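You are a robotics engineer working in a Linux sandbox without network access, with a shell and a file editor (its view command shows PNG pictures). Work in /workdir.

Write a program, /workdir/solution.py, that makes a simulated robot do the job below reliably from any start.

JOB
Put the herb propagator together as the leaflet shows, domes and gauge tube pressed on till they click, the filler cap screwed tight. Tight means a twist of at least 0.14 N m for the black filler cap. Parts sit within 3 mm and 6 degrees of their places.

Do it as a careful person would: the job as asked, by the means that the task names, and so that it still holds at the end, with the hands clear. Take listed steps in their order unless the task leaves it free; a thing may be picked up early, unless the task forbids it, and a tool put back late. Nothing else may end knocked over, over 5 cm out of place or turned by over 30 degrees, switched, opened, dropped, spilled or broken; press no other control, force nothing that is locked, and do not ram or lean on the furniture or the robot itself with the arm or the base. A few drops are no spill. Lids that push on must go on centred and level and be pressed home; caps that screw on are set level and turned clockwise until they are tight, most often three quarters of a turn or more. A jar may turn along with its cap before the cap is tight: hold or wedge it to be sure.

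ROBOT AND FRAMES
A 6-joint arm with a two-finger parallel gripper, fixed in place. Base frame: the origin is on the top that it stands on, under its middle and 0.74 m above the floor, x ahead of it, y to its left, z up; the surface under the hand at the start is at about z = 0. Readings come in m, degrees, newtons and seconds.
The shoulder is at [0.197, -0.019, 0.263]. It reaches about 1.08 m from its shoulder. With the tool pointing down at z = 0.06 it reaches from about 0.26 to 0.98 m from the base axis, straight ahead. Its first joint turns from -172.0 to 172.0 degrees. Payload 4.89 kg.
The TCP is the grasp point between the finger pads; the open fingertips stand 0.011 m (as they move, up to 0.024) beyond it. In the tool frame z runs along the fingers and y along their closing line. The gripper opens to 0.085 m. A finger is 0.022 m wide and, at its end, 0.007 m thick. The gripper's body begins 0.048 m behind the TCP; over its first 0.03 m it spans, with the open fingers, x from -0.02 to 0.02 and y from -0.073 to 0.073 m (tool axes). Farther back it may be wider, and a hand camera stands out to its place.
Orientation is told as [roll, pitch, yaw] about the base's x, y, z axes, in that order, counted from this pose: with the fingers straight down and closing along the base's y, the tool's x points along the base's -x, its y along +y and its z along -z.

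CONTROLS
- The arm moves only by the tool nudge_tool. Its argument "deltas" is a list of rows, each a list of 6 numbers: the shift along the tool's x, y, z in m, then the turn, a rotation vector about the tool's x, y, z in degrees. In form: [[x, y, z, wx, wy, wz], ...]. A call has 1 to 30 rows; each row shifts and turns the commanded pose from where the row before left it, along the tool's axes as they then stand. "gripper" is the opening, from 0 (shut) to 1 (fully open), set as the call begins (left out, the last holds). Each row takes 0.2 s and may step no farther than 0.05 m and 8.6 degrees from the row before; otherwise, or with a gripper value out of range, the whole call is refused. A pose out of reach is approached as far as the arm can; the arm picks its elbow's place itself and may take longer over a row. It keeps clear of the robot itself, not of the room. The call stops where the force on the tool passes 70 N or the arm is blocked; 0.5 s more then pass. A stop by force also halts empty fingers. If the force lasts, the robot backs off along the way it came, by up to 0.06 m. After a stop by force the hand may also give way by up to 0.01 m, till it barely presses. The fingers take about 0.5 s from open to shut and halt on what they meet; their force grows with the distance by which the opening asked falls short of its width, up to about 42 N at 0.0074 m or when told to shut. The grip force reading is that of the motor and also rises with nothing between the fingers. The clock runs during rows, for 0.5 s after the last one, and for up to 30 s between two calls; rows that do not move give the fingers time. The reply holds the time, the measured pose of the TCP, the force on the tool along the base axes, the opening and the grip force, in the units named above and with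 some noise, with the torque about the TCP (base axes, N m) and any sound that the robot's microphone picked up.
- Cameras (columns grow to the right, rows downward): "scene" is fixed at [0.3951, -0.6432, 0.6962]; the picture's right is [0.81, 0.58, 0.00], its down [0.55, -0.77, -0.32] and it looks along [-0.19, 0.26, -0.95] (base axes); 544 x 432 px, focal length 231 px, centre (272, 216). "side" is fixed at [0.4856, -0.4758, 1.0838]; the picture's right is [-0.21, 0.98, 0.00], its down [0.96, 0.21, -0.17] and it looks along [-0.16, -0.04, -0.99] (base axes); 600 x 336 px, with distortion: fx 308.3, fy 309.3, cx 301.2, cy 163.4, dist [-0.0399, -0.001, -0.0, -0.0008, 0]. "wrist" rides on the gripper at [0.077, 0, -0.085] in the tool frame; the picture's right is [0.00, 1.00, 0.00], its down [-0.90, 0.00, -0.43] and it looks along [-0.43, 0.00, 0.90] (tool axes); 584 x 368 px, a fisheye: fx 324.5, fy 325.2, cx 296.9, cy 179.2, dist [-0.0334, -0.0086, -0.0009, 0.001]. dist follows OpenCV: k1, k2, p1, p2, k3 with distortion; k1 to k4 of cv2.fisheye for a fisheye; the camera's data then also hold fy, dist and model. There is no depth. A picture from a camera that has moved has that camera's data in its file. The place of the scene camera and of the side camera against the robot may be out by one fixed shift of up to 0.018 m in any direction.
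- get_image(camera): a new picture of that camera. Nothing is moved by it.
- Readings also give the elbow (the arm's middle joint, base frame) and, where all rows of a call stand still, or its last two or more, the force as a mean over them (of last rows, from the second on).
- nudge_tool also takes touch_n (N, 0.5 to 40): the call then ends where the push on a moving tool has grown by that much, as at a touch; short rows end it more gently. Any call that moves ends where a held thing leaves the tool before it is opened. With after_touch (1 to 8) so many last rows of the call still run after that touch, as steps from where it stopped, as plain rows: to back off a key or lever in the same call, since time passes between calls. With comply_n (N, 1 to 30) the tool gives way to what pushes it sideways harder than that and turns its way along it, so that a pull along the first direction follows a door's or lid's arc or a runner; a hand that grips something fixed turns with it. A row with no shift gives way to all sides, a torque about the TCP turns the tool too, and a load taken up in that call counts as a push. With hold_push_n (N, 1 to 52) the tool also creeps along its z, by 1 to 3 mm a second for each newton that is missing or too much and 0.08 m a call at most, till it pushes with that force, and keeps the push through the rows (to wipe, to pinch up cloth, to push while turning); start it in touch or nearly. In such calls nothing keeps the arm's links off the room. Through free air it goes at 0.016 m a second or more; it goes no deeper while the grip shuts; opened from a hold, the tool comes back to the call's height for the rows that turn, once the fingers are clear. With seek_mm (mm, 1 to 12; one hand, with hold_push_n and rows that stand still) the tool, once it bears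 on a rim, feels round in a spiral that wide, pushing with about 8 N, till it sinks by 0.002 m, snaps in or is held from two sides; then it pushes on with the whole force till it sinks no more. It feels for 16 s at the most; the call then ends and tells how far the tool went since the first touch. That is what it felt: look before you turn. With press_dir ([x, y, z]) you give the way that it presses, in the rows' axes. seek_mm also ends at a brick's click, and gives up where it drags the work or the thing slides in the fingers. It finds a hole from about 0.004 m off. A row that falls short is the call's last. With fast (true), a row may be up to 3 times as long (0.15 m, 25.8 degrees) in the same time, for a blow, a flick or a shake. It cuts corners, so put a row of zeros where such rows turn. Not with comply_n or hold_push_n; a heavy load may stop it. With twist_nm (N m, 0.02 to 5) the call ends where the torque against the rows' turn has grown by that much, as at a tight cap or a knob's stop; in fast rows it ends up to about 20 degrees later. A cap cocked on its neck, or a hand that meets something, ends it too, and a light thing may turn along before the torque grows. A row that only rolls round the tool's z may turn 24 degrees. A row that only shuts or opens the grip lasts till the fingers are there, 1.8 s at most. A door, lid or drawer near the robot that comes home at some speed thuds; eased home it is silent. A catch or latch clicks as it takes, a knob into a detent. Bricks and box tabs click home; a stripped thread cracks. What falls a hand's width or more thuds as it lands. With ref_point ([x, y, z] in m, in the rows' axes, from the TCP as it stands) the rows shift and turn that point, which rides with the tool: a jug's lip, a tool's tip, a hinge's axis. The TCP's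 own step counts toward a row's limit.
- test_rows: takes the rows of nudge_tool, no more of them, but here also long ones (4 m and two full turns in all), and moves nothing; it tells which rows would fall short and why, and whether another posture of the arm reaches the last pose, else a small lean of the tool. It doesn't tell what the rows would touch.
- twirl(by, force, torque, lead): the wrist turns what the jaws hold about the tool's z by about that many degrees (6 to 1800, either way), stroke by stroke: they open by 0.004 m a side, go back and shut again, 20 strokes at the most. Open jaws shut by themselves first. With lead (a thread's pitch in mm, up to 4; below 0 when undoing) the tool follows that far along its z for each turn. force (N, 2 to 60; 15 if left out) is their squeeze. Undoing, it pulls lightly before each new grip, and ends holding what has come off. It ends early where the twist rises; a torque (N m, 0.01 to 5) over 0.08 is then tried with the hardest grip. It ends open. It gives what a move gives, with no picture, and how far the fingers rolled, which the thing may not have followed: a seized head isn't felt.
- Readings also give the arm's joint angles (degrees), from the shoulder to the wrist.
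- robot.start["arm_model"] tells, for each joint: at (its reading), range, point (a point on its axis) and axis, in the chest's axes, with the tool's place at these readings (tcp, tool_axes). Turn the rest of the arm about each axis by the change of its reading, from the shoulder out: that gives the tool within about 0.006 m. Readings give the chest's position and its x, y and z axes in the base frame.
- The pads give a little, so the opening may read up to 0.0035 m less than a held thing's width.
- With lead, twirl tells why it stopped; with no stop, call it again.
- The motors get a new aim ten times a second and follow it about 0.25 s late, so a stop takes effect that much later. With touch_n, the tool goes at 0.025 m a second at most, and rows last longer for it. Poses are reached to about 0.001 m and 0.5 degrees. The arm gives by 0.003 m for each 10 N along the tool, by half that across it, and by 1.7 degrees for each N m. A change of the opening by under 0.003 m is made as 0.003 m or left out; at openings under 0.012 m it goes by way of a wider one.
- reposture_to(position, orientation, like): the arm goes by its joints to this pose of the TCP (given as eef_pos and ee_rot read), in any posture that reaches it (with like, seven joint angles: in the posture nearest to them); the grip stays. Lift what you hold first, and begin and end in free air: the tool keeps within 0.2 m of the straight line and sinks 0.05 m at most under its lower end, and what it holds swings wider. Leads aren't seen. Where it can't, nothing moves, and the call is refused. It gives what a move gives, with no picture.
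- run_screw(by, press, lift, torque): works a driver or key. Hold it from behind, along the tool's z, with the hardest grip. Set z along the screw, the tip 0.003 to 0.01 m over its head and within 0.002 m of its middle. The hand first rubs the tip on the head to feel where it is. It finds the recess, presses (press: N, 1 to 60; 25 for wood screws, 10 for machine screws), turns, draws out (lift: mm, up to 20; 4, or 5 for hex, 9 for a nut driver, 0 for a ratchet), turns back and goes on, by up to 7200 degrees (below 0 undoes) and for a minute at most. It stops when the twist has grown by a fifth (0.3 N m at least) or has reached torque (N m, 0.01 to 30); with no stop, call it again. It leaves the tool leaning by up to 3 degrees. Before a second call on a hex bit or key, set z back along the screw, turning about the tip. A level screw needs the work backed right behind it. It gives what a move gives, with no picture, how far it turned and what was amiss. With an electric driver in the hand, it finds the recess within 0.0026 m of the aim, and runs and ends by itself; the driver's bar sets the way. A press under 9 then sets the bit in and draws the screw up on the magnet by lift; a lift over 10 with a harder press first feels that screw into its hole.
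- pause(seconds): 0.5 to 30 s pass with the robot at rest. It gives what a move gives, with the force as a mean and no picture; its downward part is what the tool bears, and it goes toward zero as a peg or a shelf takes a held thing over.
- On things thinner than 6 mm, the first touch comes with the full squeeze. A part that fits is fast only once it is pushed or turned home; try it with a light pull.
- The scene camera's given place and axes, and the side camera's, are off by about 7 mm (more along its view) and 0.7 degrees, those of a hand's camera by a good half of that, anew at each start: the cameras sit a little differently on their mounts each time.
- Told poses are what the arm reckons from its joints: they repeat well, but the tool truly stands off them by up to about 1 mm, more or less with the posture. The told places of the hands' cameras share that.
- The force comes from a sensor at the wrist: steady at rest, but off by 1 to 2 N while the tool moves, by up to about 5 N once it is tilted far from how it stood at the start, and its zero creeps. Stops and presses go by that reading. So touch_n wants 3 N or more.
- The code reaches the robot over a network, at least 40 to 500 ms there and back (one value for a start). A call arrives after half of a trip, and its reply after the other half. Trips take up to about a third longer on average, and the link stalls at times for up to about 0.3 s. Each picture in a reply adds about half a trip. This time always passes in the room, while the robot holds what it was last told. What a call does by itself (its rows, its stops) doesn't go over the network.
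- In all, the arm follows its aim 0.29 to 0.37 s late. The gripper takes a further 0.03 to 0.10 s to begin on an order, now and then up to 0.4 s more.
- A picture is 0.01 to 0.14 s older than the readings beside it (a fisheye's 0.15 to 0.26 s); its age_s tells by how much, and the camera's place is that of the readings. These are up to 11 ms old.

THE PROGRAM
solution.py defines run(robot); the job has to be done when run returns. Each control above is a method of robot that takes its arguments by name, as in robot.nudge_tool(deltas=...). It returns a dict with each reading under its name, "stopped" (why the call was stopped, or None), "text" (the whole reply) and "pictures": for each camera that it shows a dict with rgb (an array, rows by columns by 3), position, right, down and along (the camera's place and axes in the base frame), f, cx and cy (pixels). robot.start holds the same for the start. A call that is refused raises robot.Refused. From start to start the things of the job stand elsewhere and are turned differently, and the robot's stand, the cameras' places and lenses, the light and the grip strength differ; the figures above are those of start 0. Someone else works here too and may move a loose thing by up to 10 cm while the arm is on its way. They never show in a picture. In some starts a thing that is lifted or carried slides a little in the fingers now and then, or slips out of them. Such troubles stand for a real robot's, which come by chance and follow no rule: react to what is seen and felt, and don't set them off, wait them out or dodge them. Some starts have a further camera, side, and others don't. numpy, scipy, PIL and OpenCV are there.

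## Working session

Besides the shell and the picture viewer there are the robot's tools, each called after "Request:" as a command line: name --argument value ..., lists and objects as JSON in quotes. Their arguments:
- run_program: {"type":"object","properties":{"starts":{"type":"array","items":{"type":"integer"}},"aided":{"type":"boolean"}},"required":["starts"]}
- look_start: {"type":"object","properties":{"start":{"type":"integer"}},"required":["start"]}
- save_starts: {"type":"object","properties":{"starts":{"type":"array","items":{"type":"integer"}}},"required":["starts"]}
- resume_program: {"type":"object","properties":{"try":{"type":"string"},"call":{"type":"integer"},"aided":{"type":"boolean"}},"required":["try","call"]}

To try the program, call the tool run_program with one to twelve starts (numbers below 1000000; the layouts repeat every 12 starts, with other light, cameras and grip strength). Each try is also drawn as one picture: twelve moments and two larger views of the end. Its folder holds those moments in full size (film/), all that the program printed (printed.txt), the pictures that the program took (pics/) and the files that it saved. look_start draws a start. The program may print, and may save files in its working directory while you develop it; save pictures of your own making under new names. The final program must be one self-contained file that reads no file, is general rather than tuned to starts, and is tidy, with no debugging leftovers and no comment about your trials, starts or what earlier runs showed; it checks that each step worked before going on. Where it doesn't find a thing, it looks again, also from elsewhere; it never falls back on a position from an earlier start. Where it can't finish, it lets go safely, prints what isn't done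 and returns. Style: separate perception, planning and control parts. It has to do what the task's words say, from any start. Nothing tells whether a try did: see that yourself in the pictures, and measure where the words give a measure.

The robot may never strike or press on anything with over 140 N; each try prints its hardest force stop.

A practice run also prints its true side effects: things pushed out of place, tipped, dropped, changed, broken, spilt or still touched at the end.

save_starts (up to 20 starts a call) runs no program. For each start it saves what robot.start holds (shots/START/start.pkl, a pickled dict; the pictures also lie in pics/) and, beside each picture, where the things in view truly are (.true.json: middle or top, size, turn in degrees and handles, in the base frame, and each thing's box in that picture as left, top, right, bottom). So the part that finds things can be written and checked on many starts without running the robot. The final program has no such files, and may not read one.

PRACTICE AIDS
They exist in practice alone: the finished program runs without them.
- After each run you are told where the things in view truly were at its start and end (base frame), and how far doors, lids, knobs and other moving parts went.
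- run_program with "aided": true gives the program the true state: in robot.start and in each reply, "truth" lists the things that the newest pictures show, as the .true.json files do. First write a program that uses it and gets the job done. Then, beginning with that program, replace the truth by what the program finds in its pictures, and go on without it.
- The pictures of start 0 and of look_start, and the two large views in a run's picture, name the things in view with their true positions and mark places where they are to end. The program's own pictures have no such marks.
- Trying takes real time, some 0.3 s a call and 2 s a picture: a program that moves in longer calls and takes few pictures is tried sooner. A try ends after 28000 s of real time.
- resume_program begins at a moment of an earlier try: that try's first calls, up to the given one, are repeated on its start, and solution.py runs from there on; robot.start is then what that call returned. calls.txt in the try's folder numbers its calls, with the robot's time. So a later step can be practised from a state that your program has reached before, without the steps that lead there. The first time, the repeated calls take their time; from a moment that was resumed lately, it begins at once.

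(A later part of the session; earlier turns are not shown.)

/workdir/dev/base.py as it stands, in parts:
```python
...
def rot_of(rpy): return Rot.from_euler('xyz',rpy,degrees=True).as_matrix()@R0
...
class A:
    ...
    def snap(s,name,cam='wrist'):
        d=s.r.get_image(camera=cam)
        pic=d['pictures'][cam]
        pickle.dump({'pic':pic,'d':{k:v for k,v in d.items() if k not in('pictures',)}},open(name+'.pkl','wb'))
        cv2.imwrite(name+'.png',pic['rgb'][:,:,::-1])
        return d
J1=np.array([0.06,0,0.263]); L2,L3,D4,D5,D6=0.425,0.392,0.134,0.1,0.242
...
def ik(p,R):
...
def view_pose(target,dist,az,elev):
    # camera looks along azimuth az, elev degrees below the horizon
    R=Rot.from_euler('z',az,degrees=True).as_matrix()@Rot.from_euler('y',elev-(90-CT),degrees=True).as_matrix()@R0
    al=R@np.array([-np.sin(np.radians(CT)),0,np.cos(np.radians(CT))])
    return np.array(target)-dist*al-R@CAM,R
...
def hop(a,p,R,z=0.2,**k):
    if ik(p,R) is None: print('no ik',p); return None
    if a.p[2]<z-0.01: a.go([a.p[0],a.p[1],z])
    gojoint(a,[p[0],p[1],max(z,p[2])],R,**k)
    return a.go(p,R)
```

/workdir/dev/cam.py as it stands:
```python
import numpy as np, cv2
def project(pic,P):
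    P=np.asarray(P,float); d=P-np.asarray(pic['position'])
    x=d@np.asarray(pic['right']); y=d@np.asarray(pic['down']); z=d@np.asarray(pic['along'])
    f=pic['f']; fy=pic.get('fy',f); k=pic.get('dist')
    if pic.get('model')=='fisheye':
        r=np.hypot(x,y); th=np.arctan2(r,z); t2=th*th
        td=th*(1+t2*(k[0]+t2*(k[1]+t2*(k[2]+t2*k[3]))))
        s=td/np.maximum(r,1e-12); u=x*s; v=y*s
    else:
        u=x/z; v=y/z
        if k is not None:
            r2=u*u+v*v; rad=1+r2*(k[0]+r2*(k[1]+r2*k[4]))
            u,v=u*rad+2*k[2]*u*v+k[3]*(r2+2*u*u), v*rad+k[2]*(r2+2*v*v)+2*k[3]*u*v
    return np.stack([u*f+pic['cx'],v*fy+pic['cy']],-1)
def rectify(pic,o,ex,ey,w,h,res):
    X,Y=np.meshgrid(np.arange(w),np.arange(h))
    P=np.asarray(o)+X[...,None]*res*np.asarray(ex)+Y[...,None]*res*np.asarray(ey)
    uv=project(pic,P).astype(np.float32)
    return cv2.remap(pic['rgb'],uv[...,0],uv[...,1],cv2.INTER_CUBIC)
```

View /workdir/dev/a.png

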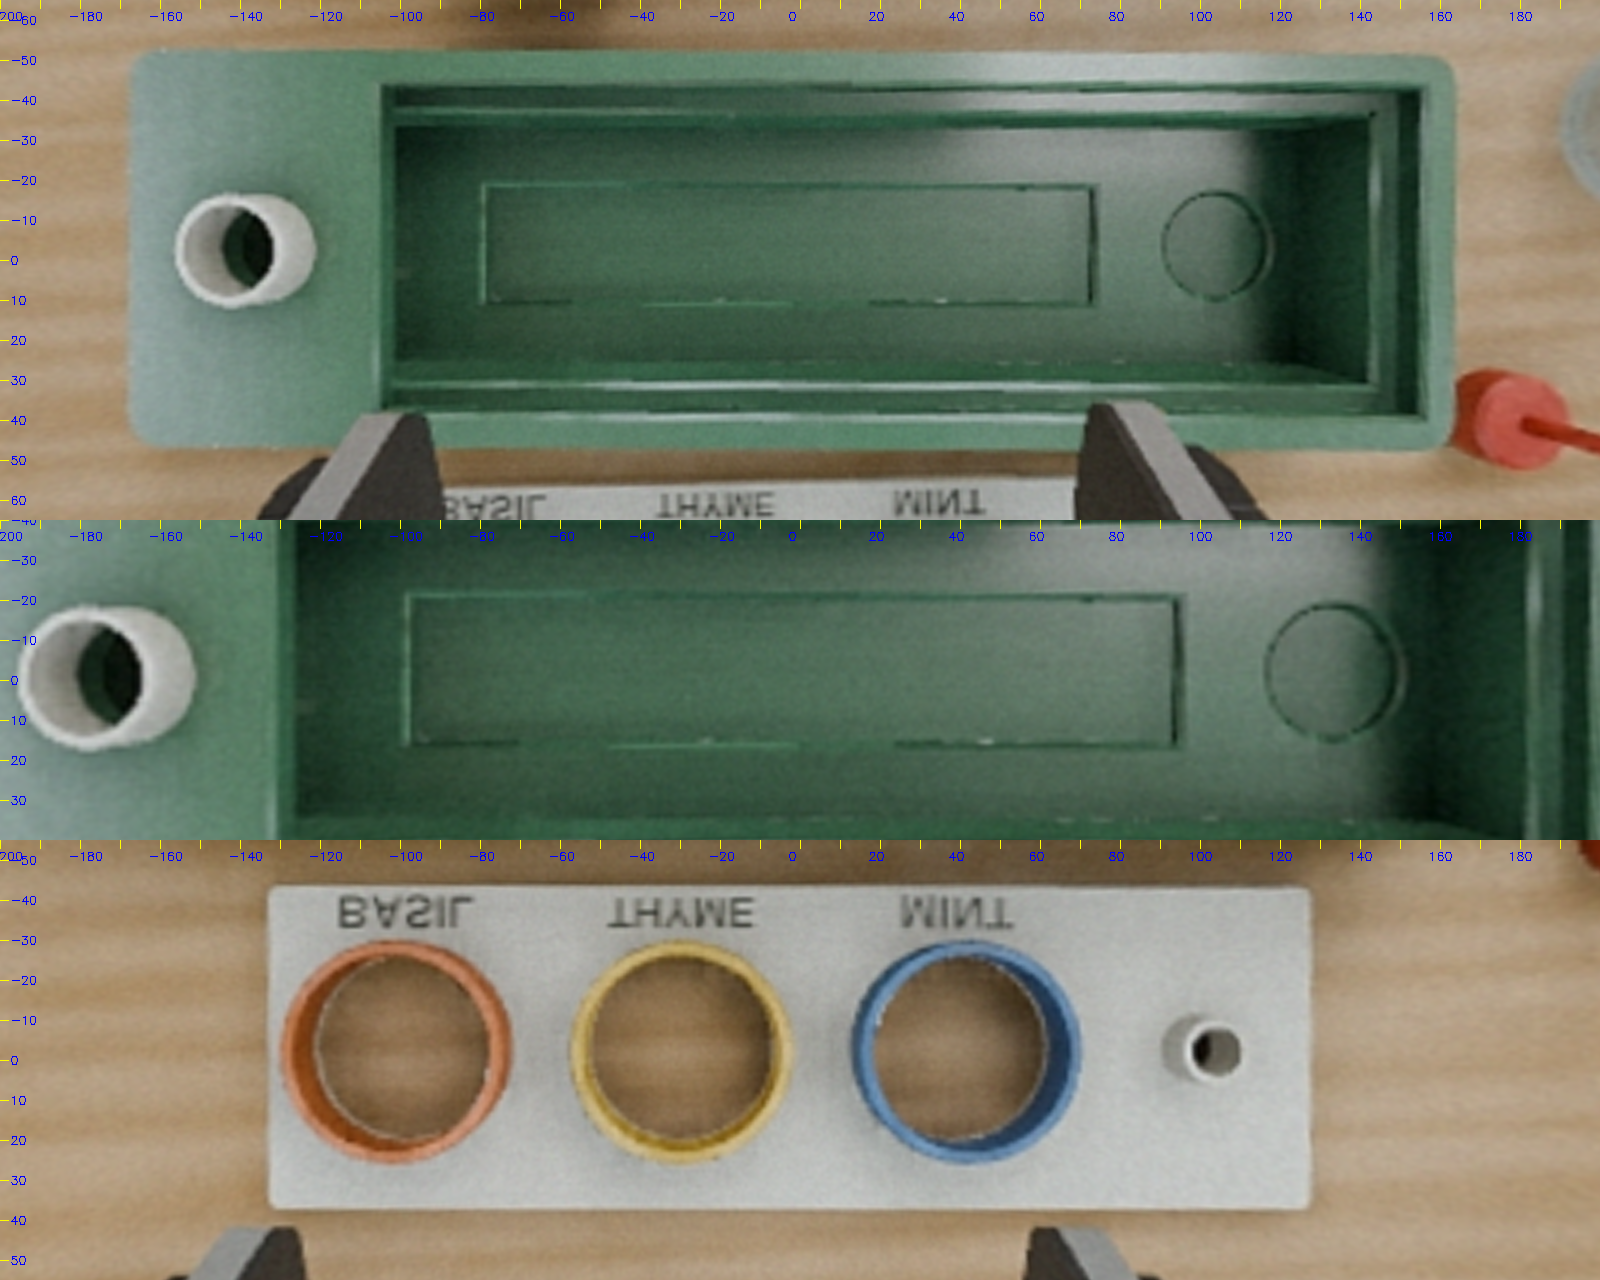

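View /workdir/dev/b.png

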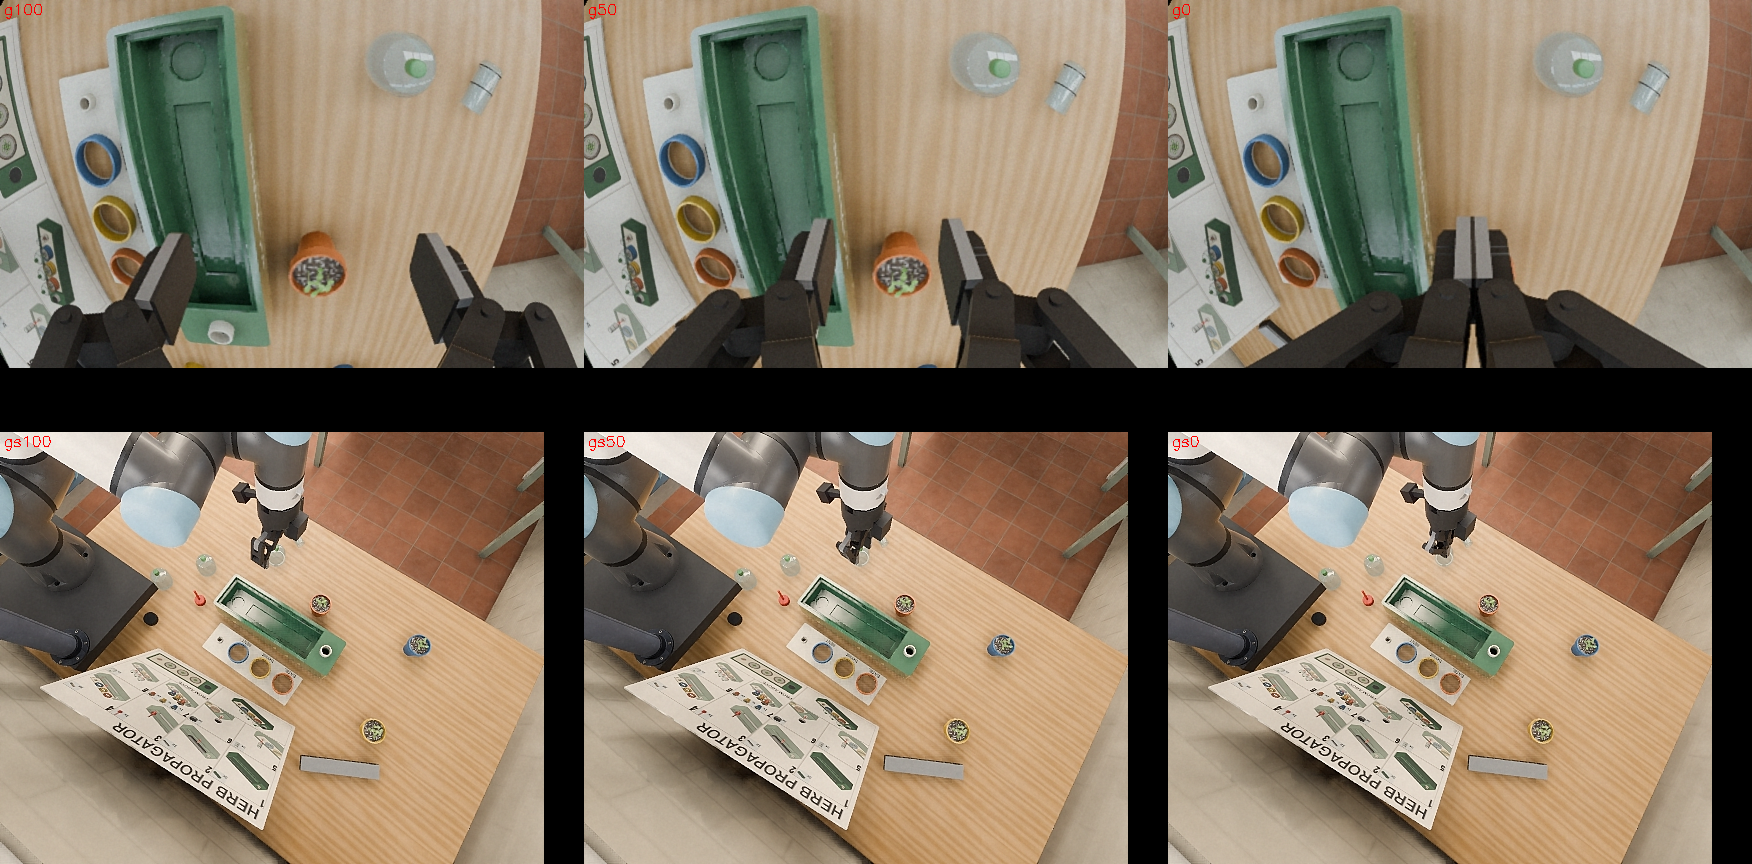

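```bash
cd /workdir; cat > dev/fit.py <<'E'
import sys; sys.path.insert(0,'dev')
from cam import *; import pickle
from scipy.spatial.transform import Rotation as Rot
from scipy.optimize import least_squares
from scipy.ndimage import map_coordinates
def load(f):
    d=pickle.load(open(f,'rb')); p=d['pic']; p['name']=f.split('/')[-1][:-4]
    p['lab']=cv2.GaussianBlur(cv2.cvtColor(p['rgb'].astype(np.float32)/255,cv2.COLOR_RGB2Lab),(0,0),0.6)*np.float32([1,1.5,1.5])
    m=np.zeros(p['rgb'].shape[:2],np.uint8)
    for s in (1,-1):
        cv2.fillPoly(m,[np.array([[297+s*(x-297),y] for x,y in [(160,226),(195,226),(203,270),(190,368),(10,368),(50,295),(105,290)]])],1)
    p['mask']=m; return p
def posed(p,V):
    A=np.array([p['right'],p['down'],p['along']]); q=dict(p)
    q['position']=p['position']+np.array([V['hx'],V['hy'],V['hz']])@A/1000
    B=Rot.from_rotvec([V['ha'],V['hb'],V['hc']],degrees=True).as_matrix().T@A
    q['right'],q['down'],q['along']=B; return q
def circle(cx,r,z,c,mode,n=36):
    a=np.arange(n)*2*np.pi/n; N=np.stack([np.cos(a),np.sin(a),0*a],1)
    P=N*r+[cx,0,z]; T=np.stack([-N[:,1],N[:,0],0*a],1)
    f=((c-P)*N).sum(1)/np.linalg.norm(c-P,axis=1)
    vis={'all':f>-2,'near':f>0.1,'far':f<-0.1}[mode]
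    return P,T,vis
def line(a,b,n=20,vis=True):
    a=np.array(a,float);b=np.array(b,float); P=a+(b-a)*np.linspace(0,1,n)[:,None]
    return P,np.tile((b-a)/np.linalg.norm(b-a),(n,1)),np.full(n,vis)
def rect(x0,x1,w,z,m=5,sides='abcd'):
    D={'a':line([x0+m,w,z],[x1-m,w,z],30),'b':line([x0+m,-w,z],[x1-m,-w,z],30),'c':line([x0,m-w,z],[x0,w-m,z],10),'d':line([x1,m-w,z],[x1,w-m,z],10)}
    return [D[s] for s in sides]
def sides(cx,r0,z0,r1,z1,c,n=8):
    k=(r1-r0)/(z1-z0); d=np.hypot(c[0]-cx,c[1]); ph=np.arctan2(c[1],c[0]-cx)
    q=(r0+k*(c[2]-z0))/d; al=np.arccos(np.clip(q,-1,1)); out=[]
    for s in (1,-1):
        u=np.array([np.cos(ph+s*al),np.sin(ph+s*al)])
        P,T,v=line([cx+u[0]*r0,u[1]*r0,z0],[cx+u[0]*r1,u[1]*r1,z1],n+2,abs(q)<0.9); out.append((P[1:-1],T[1:-1],v[1:-1]))
    return out
def edges(part,V,pic):
    name,fn,tilt=part
    R=Rot.from_euler('z',V[name+'.a'],degrees=True).as_matrix()@Rot.from_euler('y',tilt,degrees=True).as_matrix()
    t=np.array([V[name+'.x'],V[name+'.y'],V.get(name+'.z',0)+V['z0']])
    c=R.T@(pic['position']*1000-t); E=fn(V,c)
    P,T,v=[np.concatenate([e[i] for e in E]) for i in range(3)]
    return (P@R.T+t)/1000,T@R.T,v
def search(pic,P,T,v,L):
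    uv=project(pic,P); t=project(pic,P+T*1e-3)-uv; t/=np.linalg.norm(t,axis=1)[:,None]; n=np.stack([-t[:,1],t[:,0]],1)
    h,w=pic['mask'].shape
    ok=v&(uv[:,0]>8)&(uv[:,0]<w-8)&(uv[:,1]>6)&(uv[:,1]<h-6)&(((P-pic['position'])@pic['along'])>0.02)
    ii=np.clip(uv.round().astype(int),0,[w-1,h-1]); ok&=pic['mask'][ii[:,1],ii[:,0]]==0
    s=np.arange(-L-1,L+1.01,0.5); pr=0
    for o in (-1.5,0,1.5):
        S=(uv[:,None]+s[None,:,None]*n[:,None]+o*t[:,None]).astype(np.float32)
        pr=pr+cv2.remap(pic['lab'],S[...,0],S[...,1],cv2.INTER_CUBIC)/3
    g=np.linalg.norm(pr[:,2:]-pr[:,:-2],axis=2); s=s[1:-1]
    pk=(g[:,1:-1]>=g[:,2:])&(g[:,1:-1]>=g[:,:-2])
    sc=np.where(pk,g[:,1:-1]*np.exp(-0.5*(s[1:-1]/(0.7*L))**2),0); k=sc.argmax(1)+1; r=np.arange(len(k))
    a,b,c=g[r,k-1],g[r,k],g[r,k+1]; d=s[k]+0.25*(a-c)/np.minimum(a-2*b+c,-1e-6)
    ok&=(sc.max(1)>1.5)
    return uv+d[:,None]*n,n,ok
def fit(V,free,obs,Ls=(8,5,3,2,2)):
    for L in Ls:
        M=[]
        for pic,part in obs:
            q=posed(pic,V); M.append(search(q,*edges(part,V,q),L))
        def res(x):
            W=dict(V); W.update(zip(free,x)); out=[]
            for (pic,part),(uv,n,ok) in zip(obs,M):
                q=posed(pic,W); out.append(((project(q,edges(part,W,q)[0])-uv)*n).sum(1)[ok])
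            out.append((x-x0)*0.02)
            return np.concatenate(out)
        x0=np.array([V[k] for k in free],float)
        r=least_squares(res,x0,loss='cauchy',f_scale=max(0.4,L/5),max_nfev=6,x_scale='jac'); V.update(zip(free,r.x))
    sd=np.sqrt(np.diag(np.linalg.pinv(r.jac.T@r.jac)))*0.3
    print('median',np.median(np.abs(r.fun)).round(3),' '.join('%s=%.2f(%.2f)'%(k,V[k],s) for k,s in zip(free,sd)))
def draw(pic,parts,V,sc=2,crop=None):
    q=posed(pic,V); im=cv2.resize(pic['rgb'][:,:,::-1],None,fx=sc,fy=sc,interpolation=cv2.INTER_CUBIC)
    for part in parts:
        P,T,v=edges(part,V,q)
        for u in project(q,P[v]): cv2.circle(im,tuple((((u+0.5)*sc-0.5)*16).astype(int).tolist()),16,(255,0,255),-1,cv2.LINE_AA,4)
    if crop: im=im[crop[1]*sc:crop[3]*sc,crop[0]*sc:crop[2]*sc]
    return im
def trough(V,c):
    E=rect(-V['tl'],V['tl'],V['tw'],V['th'],9)
    E+=[circle(V['nx'],V['nr'],V['nh'],c,'far',24),circle(V['nx'],V['ni'],V['nh'],c,'near',24),circle(V['nx'],V['nr'],V['th'],c,'near',24)]+sides(V['nx'],V['nr'],V['th'],V['nr'],V['nh'],c,3)
    return E
def deck(V,c):
    E=[line([-130,s*V['dw'],V['dh'] if s*c[1]<V['dw'] else 0],[130,s*V['dw'],V['dh'] if s*c[1]<V['dw'] else 0],30) for s in (1,-1)]
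    E+=[line([s*V['dl'],-36,V['dh'] if s*c[0]<V['dl'] else 0],[s*V['dl'],36,V['dh'] if s*c[0]<V['dl'] else 0],10) for s in (1,-1)]
    for k in ('r0','r1','r2'):
        E+=[circle(V[k],V['ro'],V['rh'],c,'far'),circle(V[k],V['ro'],V['dh'],c,'near'),circle(V[k],V['ri'],V['rh'],c,'near')]
    E+=[circle(V['cx'],V['ci'],V['ch'],c,'near',16),circle(V['cx'],V['co'],V['dh'],c,'near',16)]
    return E
E
cat > dev/f1.py <<'E'
exec(open('dev/fit.py').read())
L=lambda n: load(f'runs/004_start7/{n}.pkl')
V=dict(hx=0,hy=0,hz=0,ha=0,hb=0,hc=0,z0=0,tl=175,tw=52.5,th=57,nx=-141,nr=14.5,ni=11.5,nh=70,dw=42.5,dl=137,dh=4,r0=-101,r1=-28,r2=45,ro=28,ri=25,rh=19,cx=110,ci=5.5,co=9,ch=15)
V.update({'t.x':259,'t.y':-523,'t.a':91,'d.x':140,'d.y':-520,'d.a':90})
Tp=('t',trough,0); Dp=('d',deck,0)
obs=[(L(n),Tp) for n in 'neck0 neck1 neck2 fring0 fring1 fring2 mid0 mid1 mid2 mid3 ring0'.split()]+[(L(n),Dp) for n in 'collar0 collar1 ring0 ring1 mid1 mid2 fring1'.split()]
H='hx hy hz ha hb hc'.split()
fit(V,H+['th'],obs,(12,8))
fit(V,H+'t.x t.y t.a d.x d.y d.a th nx nh r0 r1 r2 cx dh'.split(),obs,(6,4))
fit(V,[k for k in V],obs,(3,2,2))
pickle.dump(V,open('dev/V7.pkl','wb'))
cv2.imwrite('dev/a.png',np.vstack([draw(L('ring0'),[Tp,Dp],V,2),draw(L('neck1'),[Tp,Dp],V,2)]))
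E
time python3 dev/f1.py
```

```text
median 1.056 hx=-1.15(0.05) hy=0.13(0.04) hz=1.76(0.03) ha=-0.36(0.01) hb=-0.28(0.01) hc=0.13(0.01) th=56.46(0.03)
median 0.371 hx=-2.51(0.04) hy=0.24(0.05) hz=1.16(0.04) ha=-0.28(0.01) hb=-0.09(0.01) hc=0.04(0.01) t.x=259.73(0.02) t.y=-521.74(0.03) t.a=91.22(0.01) d.x=140.36(0.02) d.y=-518.38(0.03) d.a=90.08(0.01) th=57.01(0.04) nx=-140.32(0.05) nh=70.48(0.06) r0=-100.99(0.05) r1=-28.89(0.05) r2=43.41(0.04) cx=106.62(0.06) dh=5.77(0.04)
median 0.186 hx=-2.26(0.05) hy=0.11(0.06) hz=1.36(0.05) ha=-0.29(0.01) hb=-0.15(0.01) hc=0.03(0.01) z0=5.17(0.12) tl=175.16(0.04) tw=52.56(0.02) th=51.46(0.13) nx=-140.10(0.05) nr=13.96(0.03) ni=10.81(0.04) nh=65.07(0.13) dw=42.47(0.03) dl=136.97(0.04) dh=0.47(0.14) r0=-100.52(0.06) r1=-28.55(0.05) r2=43.44(0.04) ro=27.64(0.02) ri=24.06(0.03) rh=13.84(0.13) cx=106.46(0.07) ci=6.03(0.11) co=8.76(0.06) ch=10.79(0.23) t.x=259.73(0.02) t.y=-521.68(0.04) t.a=91.22(0.01) d.x=140.65(0.02) d.y=-518.38(0.04) d.a=90.09(0.01)
real	0m6.615s
user	0m8.817s
sys	0m0.207s
```

View /workdir/dev/a.png

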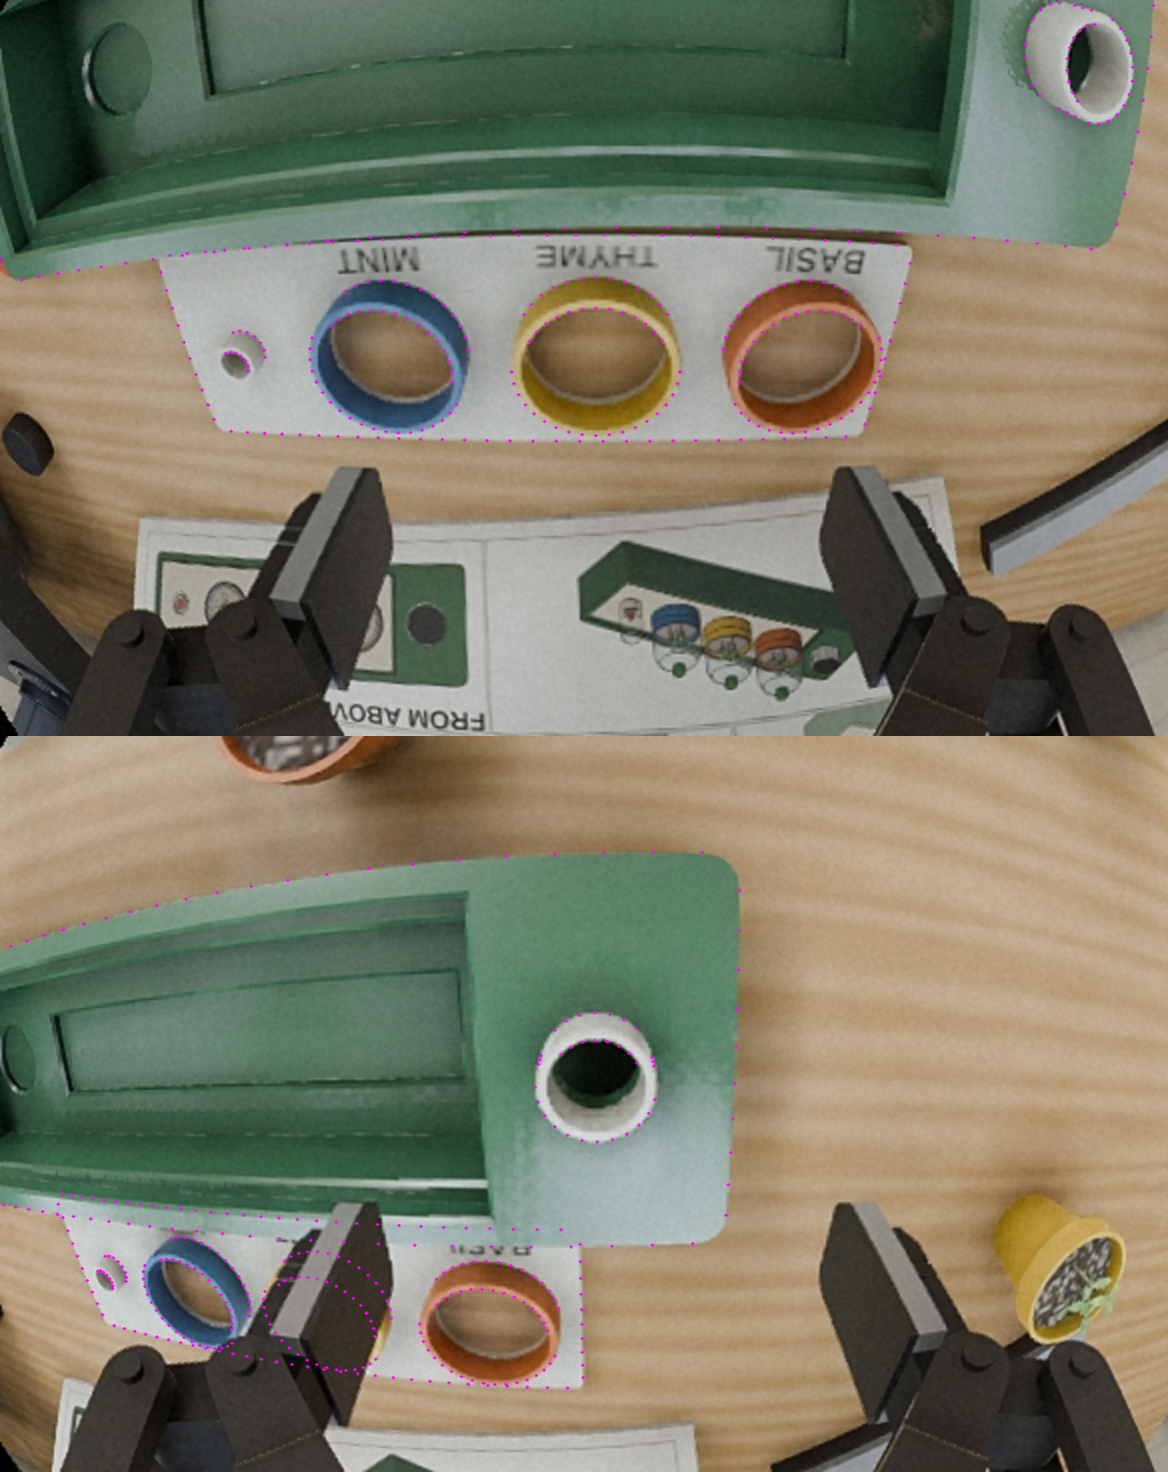

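```bash
cd /workdir; cat > dev/f2.py <<'E'
exec(open('dev/fit.py').read())
L=lambda n: load(f'runs/004_start7/{n}.pkl')
V=pickle.load(open('dev/V7.pkl','rb'))
for k in 'th nh dh rh ch'.split(): V[k]+=V['z0']
V['z0']=0
def rv(n,z,hw,x0,x1,res=0.000125,y0=None):
    a=np.radians(V['t.a']); ex=np.array([np.cos(a),np.sin(a),0]); ey=np.array([-ex[1],ex[0],0])
    o=np.array([V['t.x']/1e3,V['t.y']/1e3,z])+x0*ex-hw*ey
    im=rectify(posed(L(n),V),o,ex,ey,int(round((x1-x0)/res)),int(2*hw/res),res).copy()
    for v in range(-200,201,5):
        x=int(round((v/1000-x0)/res)); y=int(round((v/1000+hw)/res))
        cv2.line(im,(x,0),(x,8),(255,255,0),1); cv2.line(im,(0,y),(8,y),(255,255,0),1)
        if v%10==0: cv2.putText(im,str(v),(x-12,20),0,0.4,(255,255,255),1); cv2.putText(im,str(v),(10,y+4),0,0.4,(255,255,255),1)
    return im
M=np.vstack([np.hstack([rv('neck1',0.0566,0.056,-0.18,-0.08,0.0002),rv('fring0',0.0566,0.056,0.08,0.18,0.0002),rv('fring2',0.0566,0.056,0.08,0.18,0.0002)]),
 np.hstack([rv('fring1',0.008,0.03,0.07,0.17,0.0002),rv('fring0',0.008,0.03,0.07,0.17,0.0002),rv('fring2',0.008,0.03,0.07,0.17,0.0002)]),
 np.hstack([rv('neck1',0.008,0.03,-0.13,-0.03,0.0002),rv('mid0',0.008,0.03,-0.13,-0.03,0.0002),rv('mid3',0.008,0.03,-0.13,-0.03,0.0002)])])
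cv2.imwrite('dev/a.png',M[:,:,::-1])
# side-on rectifications of the small parts in the vertical plane through their axis
def sv(n,c,res=0.00014):
    p=posed(L(n),V); d=np.array([c[0],c[1],0])-p['position']; d[2]=0; d/=np.linalg.norm(d); ex=np.array([d[1],-d[0],0])
    im=rectify(p,np.array([c[0],c[1],0.08])-0.035*ex,ex,[0,0,-1],500,680,res).copy()
    for v in range(-100,101,5):
        x=int(round((v/1000+0.035)/res)); y=int(round((0.08-v/1000)/res))
        cv2.line(im,(x,0),(x,8),(255,255,0),1); cv2.line(im,(0,y),(8,y),(255,255,0),1)
        if v%10==0: cv2.putText(im,str(v),(x-12,20),0,0.4,(0,0,255),1); cv2.putText(im,str(v),(10,y+4),0,0.4,(0,0,255),1)
    return im
cv2.imwrite('dev/b.png',np.hstack([sv('dome0',(0.4375,-0.392)),sv('pot0',(0.3685,-0.584)),sv('float0',(0.2005,-0.295))])[:,:,::-1])
pickle.dump(V,open('dev/V7b.pkl','wb'))
E
time python3 dev/f2.py
```

```text
real	0m0.900s
user	0m0.968s
sys	0m0.151s
```

View /workdir/dev/a.png

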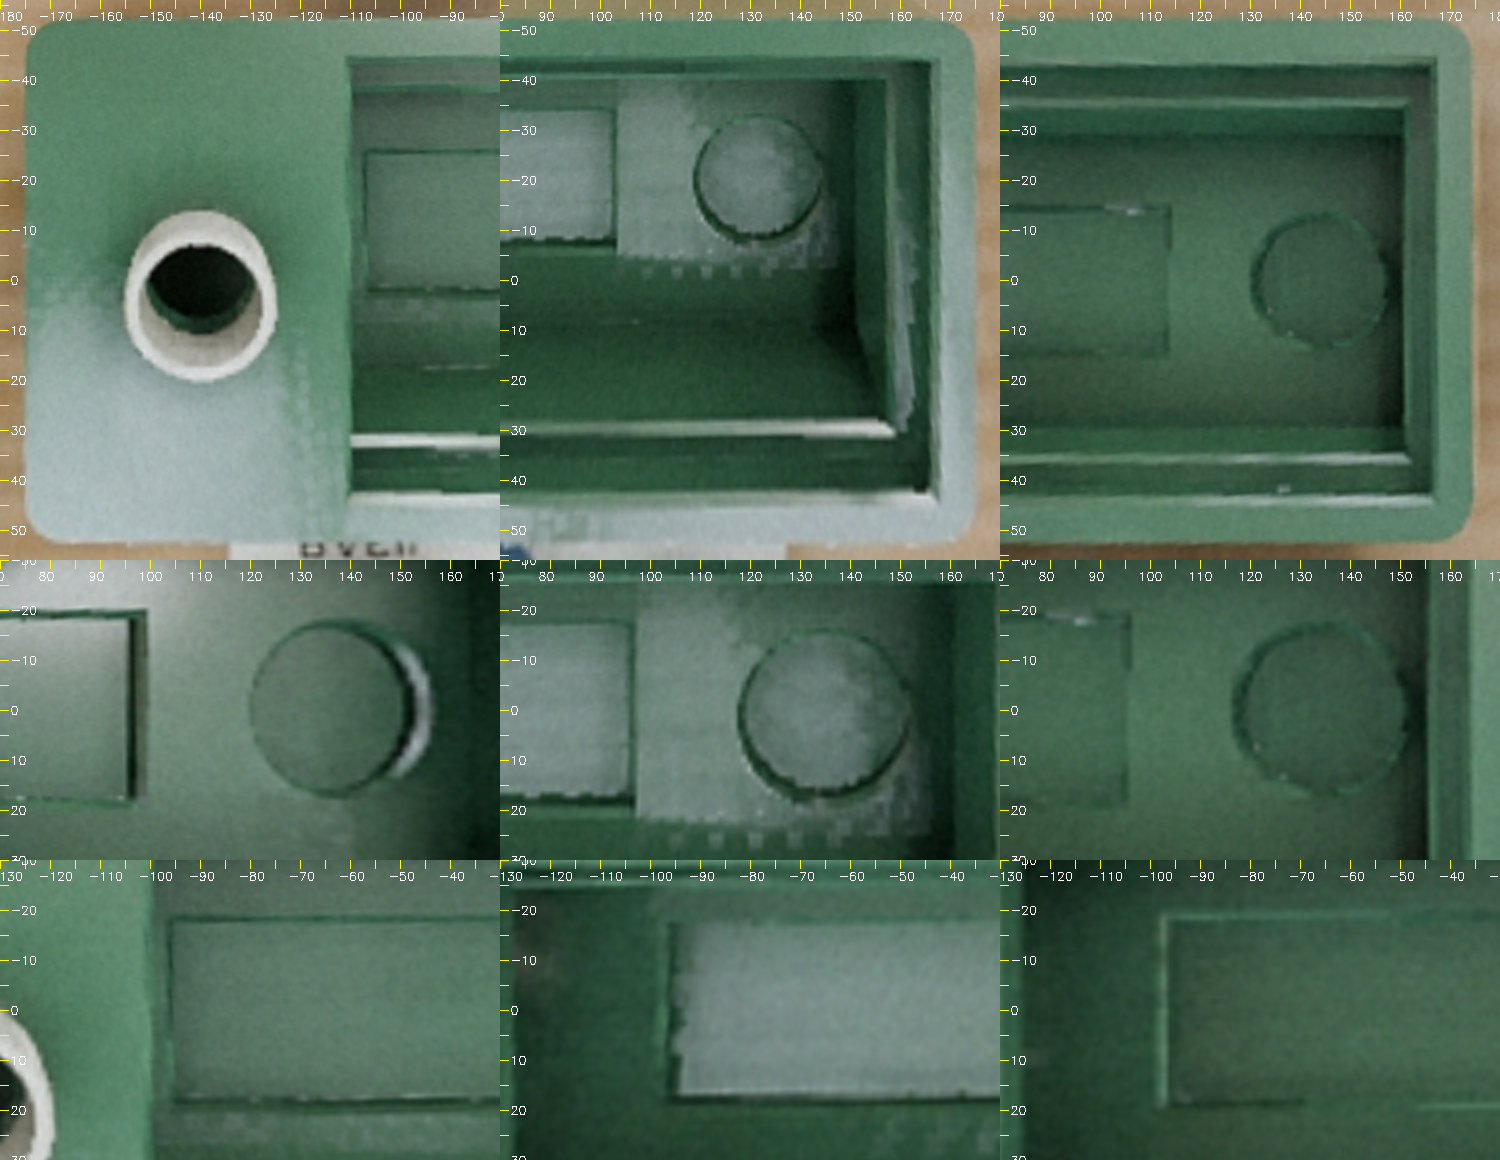

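View /workdir/dev/b.png

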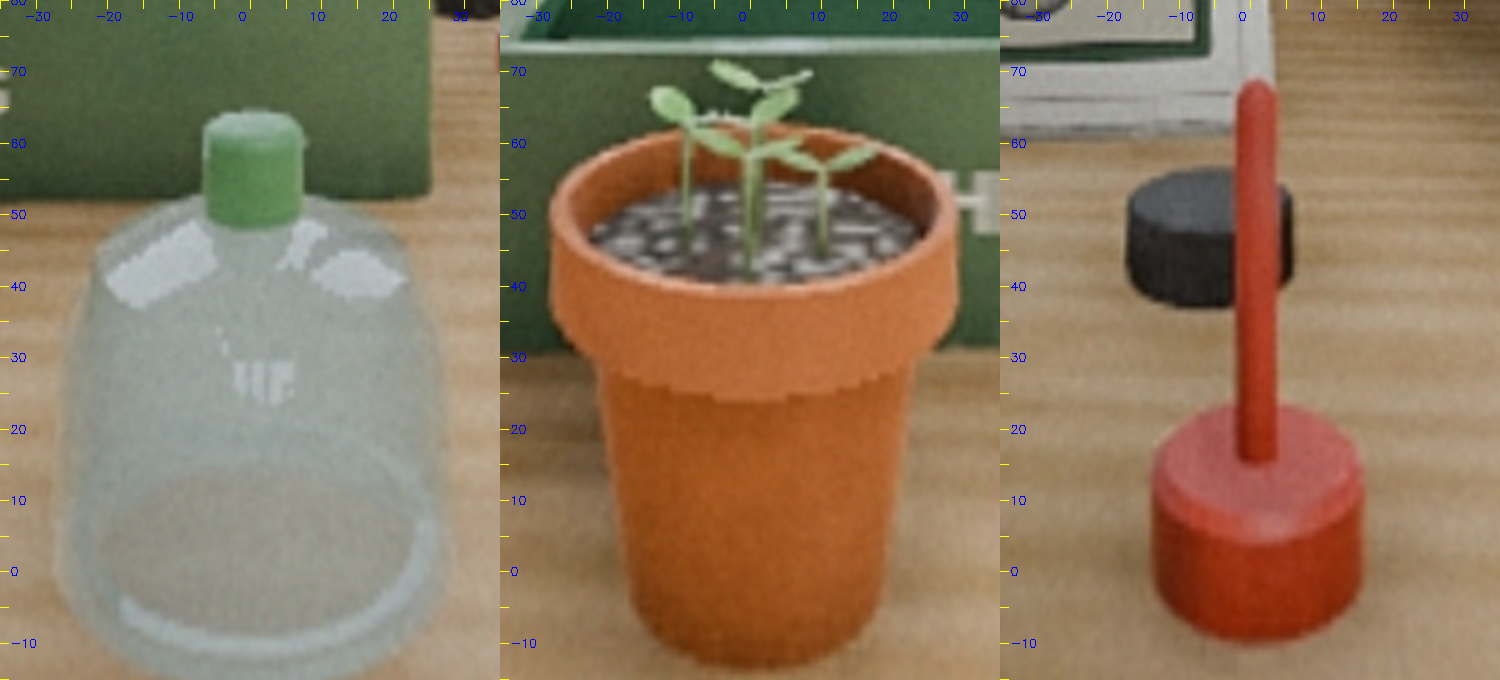

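```bash
cd /workdir; cat > dev/f3.py <<'E'
exec(open('dev/fit.py').read())
L=lambda n: load(f'runs/004_start7/{n}.pkl')
V=pickle.load(open('dev/V7b.pkl','rb'))
def pot(V,c): return [circle(0,V['pr'],V['ph'],c,'far'),circle(0,V['pi'],V['ph'],c,'near'),circle(0,V['pr'],V['pb'],c,'near'),circle(0,V['p0'],0,c,'near') [:2]+(circle(0,V['p0'],0,c,'near')[2]&(c[2]<np.hypot(c[0],c[1])),)]+sides(0,V['p0'],0,V['p1'],25,c)+sides(0,V['pr'],V['pb'],V['pr'],V['ph'],c,3)
def flo(V,c): return [circle(0,V['fr'],V['fh'],c,'far',24),circle(0,V['fr'],0,c,'near',24)]+sides(0,V['fr'],0,V['fr'],V['fh'],c,3)+sides(0,V['fs'],20,V['fs'],66,c)
def dome(V,c): return [circle(0,V['kr'],V['kh'],c,'far',16),circle(0,V['kr'],V['kb'],c,'near',16),circle(0,V['mr'],V['mz'],c,'near')]+sides(0,V['kr'],V['kb'],V['kr'],V['kh'],c,3)+sides(0,V['m1'],10,V['m2'],32,c)
def tube(V,c): return [circle(0,V['ur'],V['u0'],c,'near',24),circle(0,V['ur'],V['u1'],c,'near',24),circle(0,V['ur'],V['u2'],c,'near',24)]+sides(0,V['ur'],-22,V['ur'],15,c)
def wick(V,c): return rect(-V['wl'],V['wl'],V['ww'],V['wh'],3)
V.update({'p.x':368.5,'p.y':-584,'p.a':0,'pr':28,'ph':50,'pi':25,'pb':38,'p0':17,'p1':20.5})
V.update({'f.x':200.5,'f.y':-295,'f.a':0,'fr':15,'fh':14,'fs':3})
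V.update({'m.x':437.5,'m.y':-392,'m.a':0,'kr':7,'kh':62,'kb':51,'mr':28,'mz':2,'m1':26.5,'m2':25})
V.update({'u.x':524.5,'u.y':-407,'u.z':12.5,'u.a':76,'ur':12.5,'u0':-25,'u1':-4,'u2':15})
V.update({'w.x':53.5,'w.y':-846,'w.a':-61,'wl':95,'ww':17,'wh':18})
P={'pot':(('p',pot,0),3,'p.x p.y pr ph pi pb p0 p1'),'float':(('f',flo,0),2,'f.x f.y fr fh fs'),'dome':(('m',dome,0),3,'m.x m.y kr kh kb mr mz m1 m2'),'tube':(('u',tube,90),5,'u.x u.y u.a u.z ur u1 u2'),'wick':(('w',wick,0),2,'w.x w.y w.a wl ww wh')}
ims=[]
for k,(part,n,fr) in P.items():
    obs=[(L(k+str(i)),part) for i in range(n)]
    fit(V,fr.split()[:2],obs,(5,)); fit(V,fr.split(),obs,(4,3,2,2))
    if k!='wick': ims.append(np.vstack([draw(obs[i][0],[part],V,2,(207,89,387,269)) for i in (0,1)]))
cv2.imwrite('dev/a.png',np.hstack(ims))
E
time python3 dev/f3.py
```

```text
median 1.341 p.x=367.88(0.04) p.y=-583.90(0.04)
median 0.229 p.x=368.27(0.05) p.y=-583.50(0.03) pr=28.09(0.03) ph=52.46(0.06) pi=25.40(0.07) pb=40.48(0.07) p0=17.52(0.06) p1=21.35(0.07)
median 0.323 f.x=200.08(0.06) f.y=-294.03(0.02)
median 0.237 f.x=200.58(0.10) f.y=-294.06(0.03) fr=14.72(0.06) fh=15.13(0.21) fs=2.92(0.04)
median 1.129 m.x=436.60(0.05) m.y=-391.57(0.04)
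median 0.682 m.x=436.60(0.09) m.y=-391.57(0.12) kr=7.00(0.12) kh=62.00(0.10) kb=51.00(0.28) mr=28.00(15.00) mz=2.00(15.00) m1=26.50(0.21) m2=25.00(0.21)
median 1.416 u.x=524.48(0.04) u.y=-406.68(0.04)
median 0.526 u.x=524.46(0.05) u.y=-406.58(0.06) u.a=66.43(0.20) u.z=13.48(0.08) ur=12.15(0.06) u1=-2.20(0.09) u2=17.62(0.09)
median 0.59 w.x=54.69(0.05) w.y=-846.03(0.07)
median 0.263 w.x=54.49(0.05) w.y=-845.49(0.07) w.a=-61.27(0.04) wl=93.77(0.08) ww=16.51(0.04) wh=18.50(0.14)
real	0m1.270s
user	0m1.408s
sys	0m0.072s
```

View /workdir/dev/a.png

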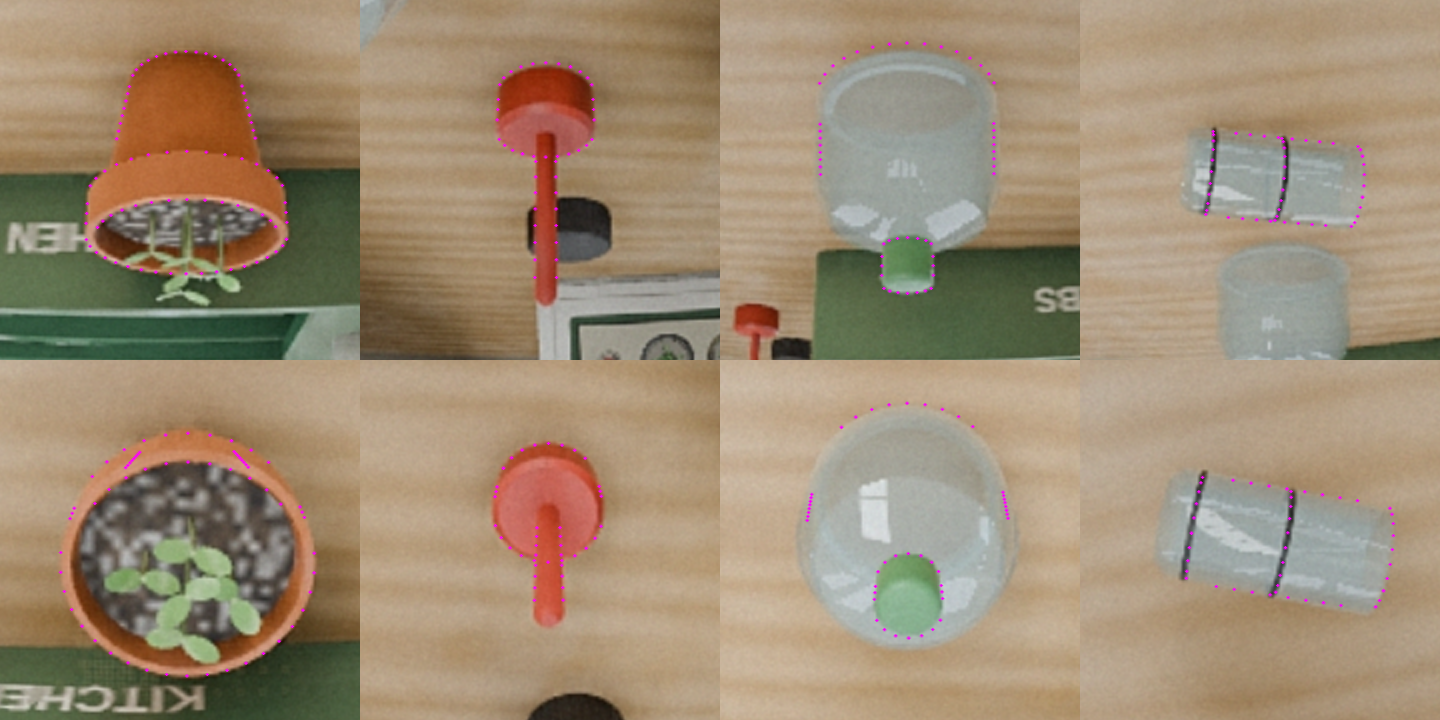

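```bash
cd /workdir
cat dev/base.py > solution.py; cat >> solution.py <<'E'
def run(robot):
    a=A(robot)
    hop(a,[0.33,-0.55,0.36],rot_of([0,0,-90]),0.36)
    for i,(t,dist,az,el) in enumerate([((0.16,-0.15,0.1),0.4,135,45),((0.16,-0.0,0.1),0.4,175,30),((0.0,-0.15,0.1),0.45,100,45),((-0.05,-0.7,0.1),0.42,150,40),((-0.05,-0.4,0.1),0.42,200,45)]):
        p,R=view_pose(t,dist,az,el)
        if hop(a,p,R,0.36): a.snap('st%d'%i)
    for i,(p,rpy) in enumerate([([0.3,-0.6,0.3],[0,0,-90]),([0.3,-0.6,0.3],[0,0,0]),([0.3,-0.6,0.3],[0,0,180])]):
        hop(a,p,rot_of(rpy),0.3); a.snap('hand%d'%i,'scene')
    hop(a,[0.4,-0.3,0.3],rot_of([0,0,-60]),0.3)
    for p in ([0.229,-0.025,0.03],[0.162,-0.142,0.03],[0.195,-0.145,0.06]):
        az=np.degrees(np.arctan2(p[1],p[0]-0.06))
        for tilt in (0,15,30,45):
          for flip in (0,180):
            R=Rot.from_euler('z',az,degrees=True).as_matrix()@Rot.from_euler('y',tilt,degrees=True).as_matrix()@rot_of([0,0,flip*0.999])
            rows=[[float(v) for v in np.r_[a.R.T@(np.array(p)-a.p),Rot.from_matrix(a.R.T@R).as_rotvec(degrees=True)]]]
            d=robot.test_rows(deltas=rows); q=ik(p,R)
            print(p,tilt,flip,None if q is None else q.round(),d['text'])
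    print(d)
E
```

```text
(no output)
```

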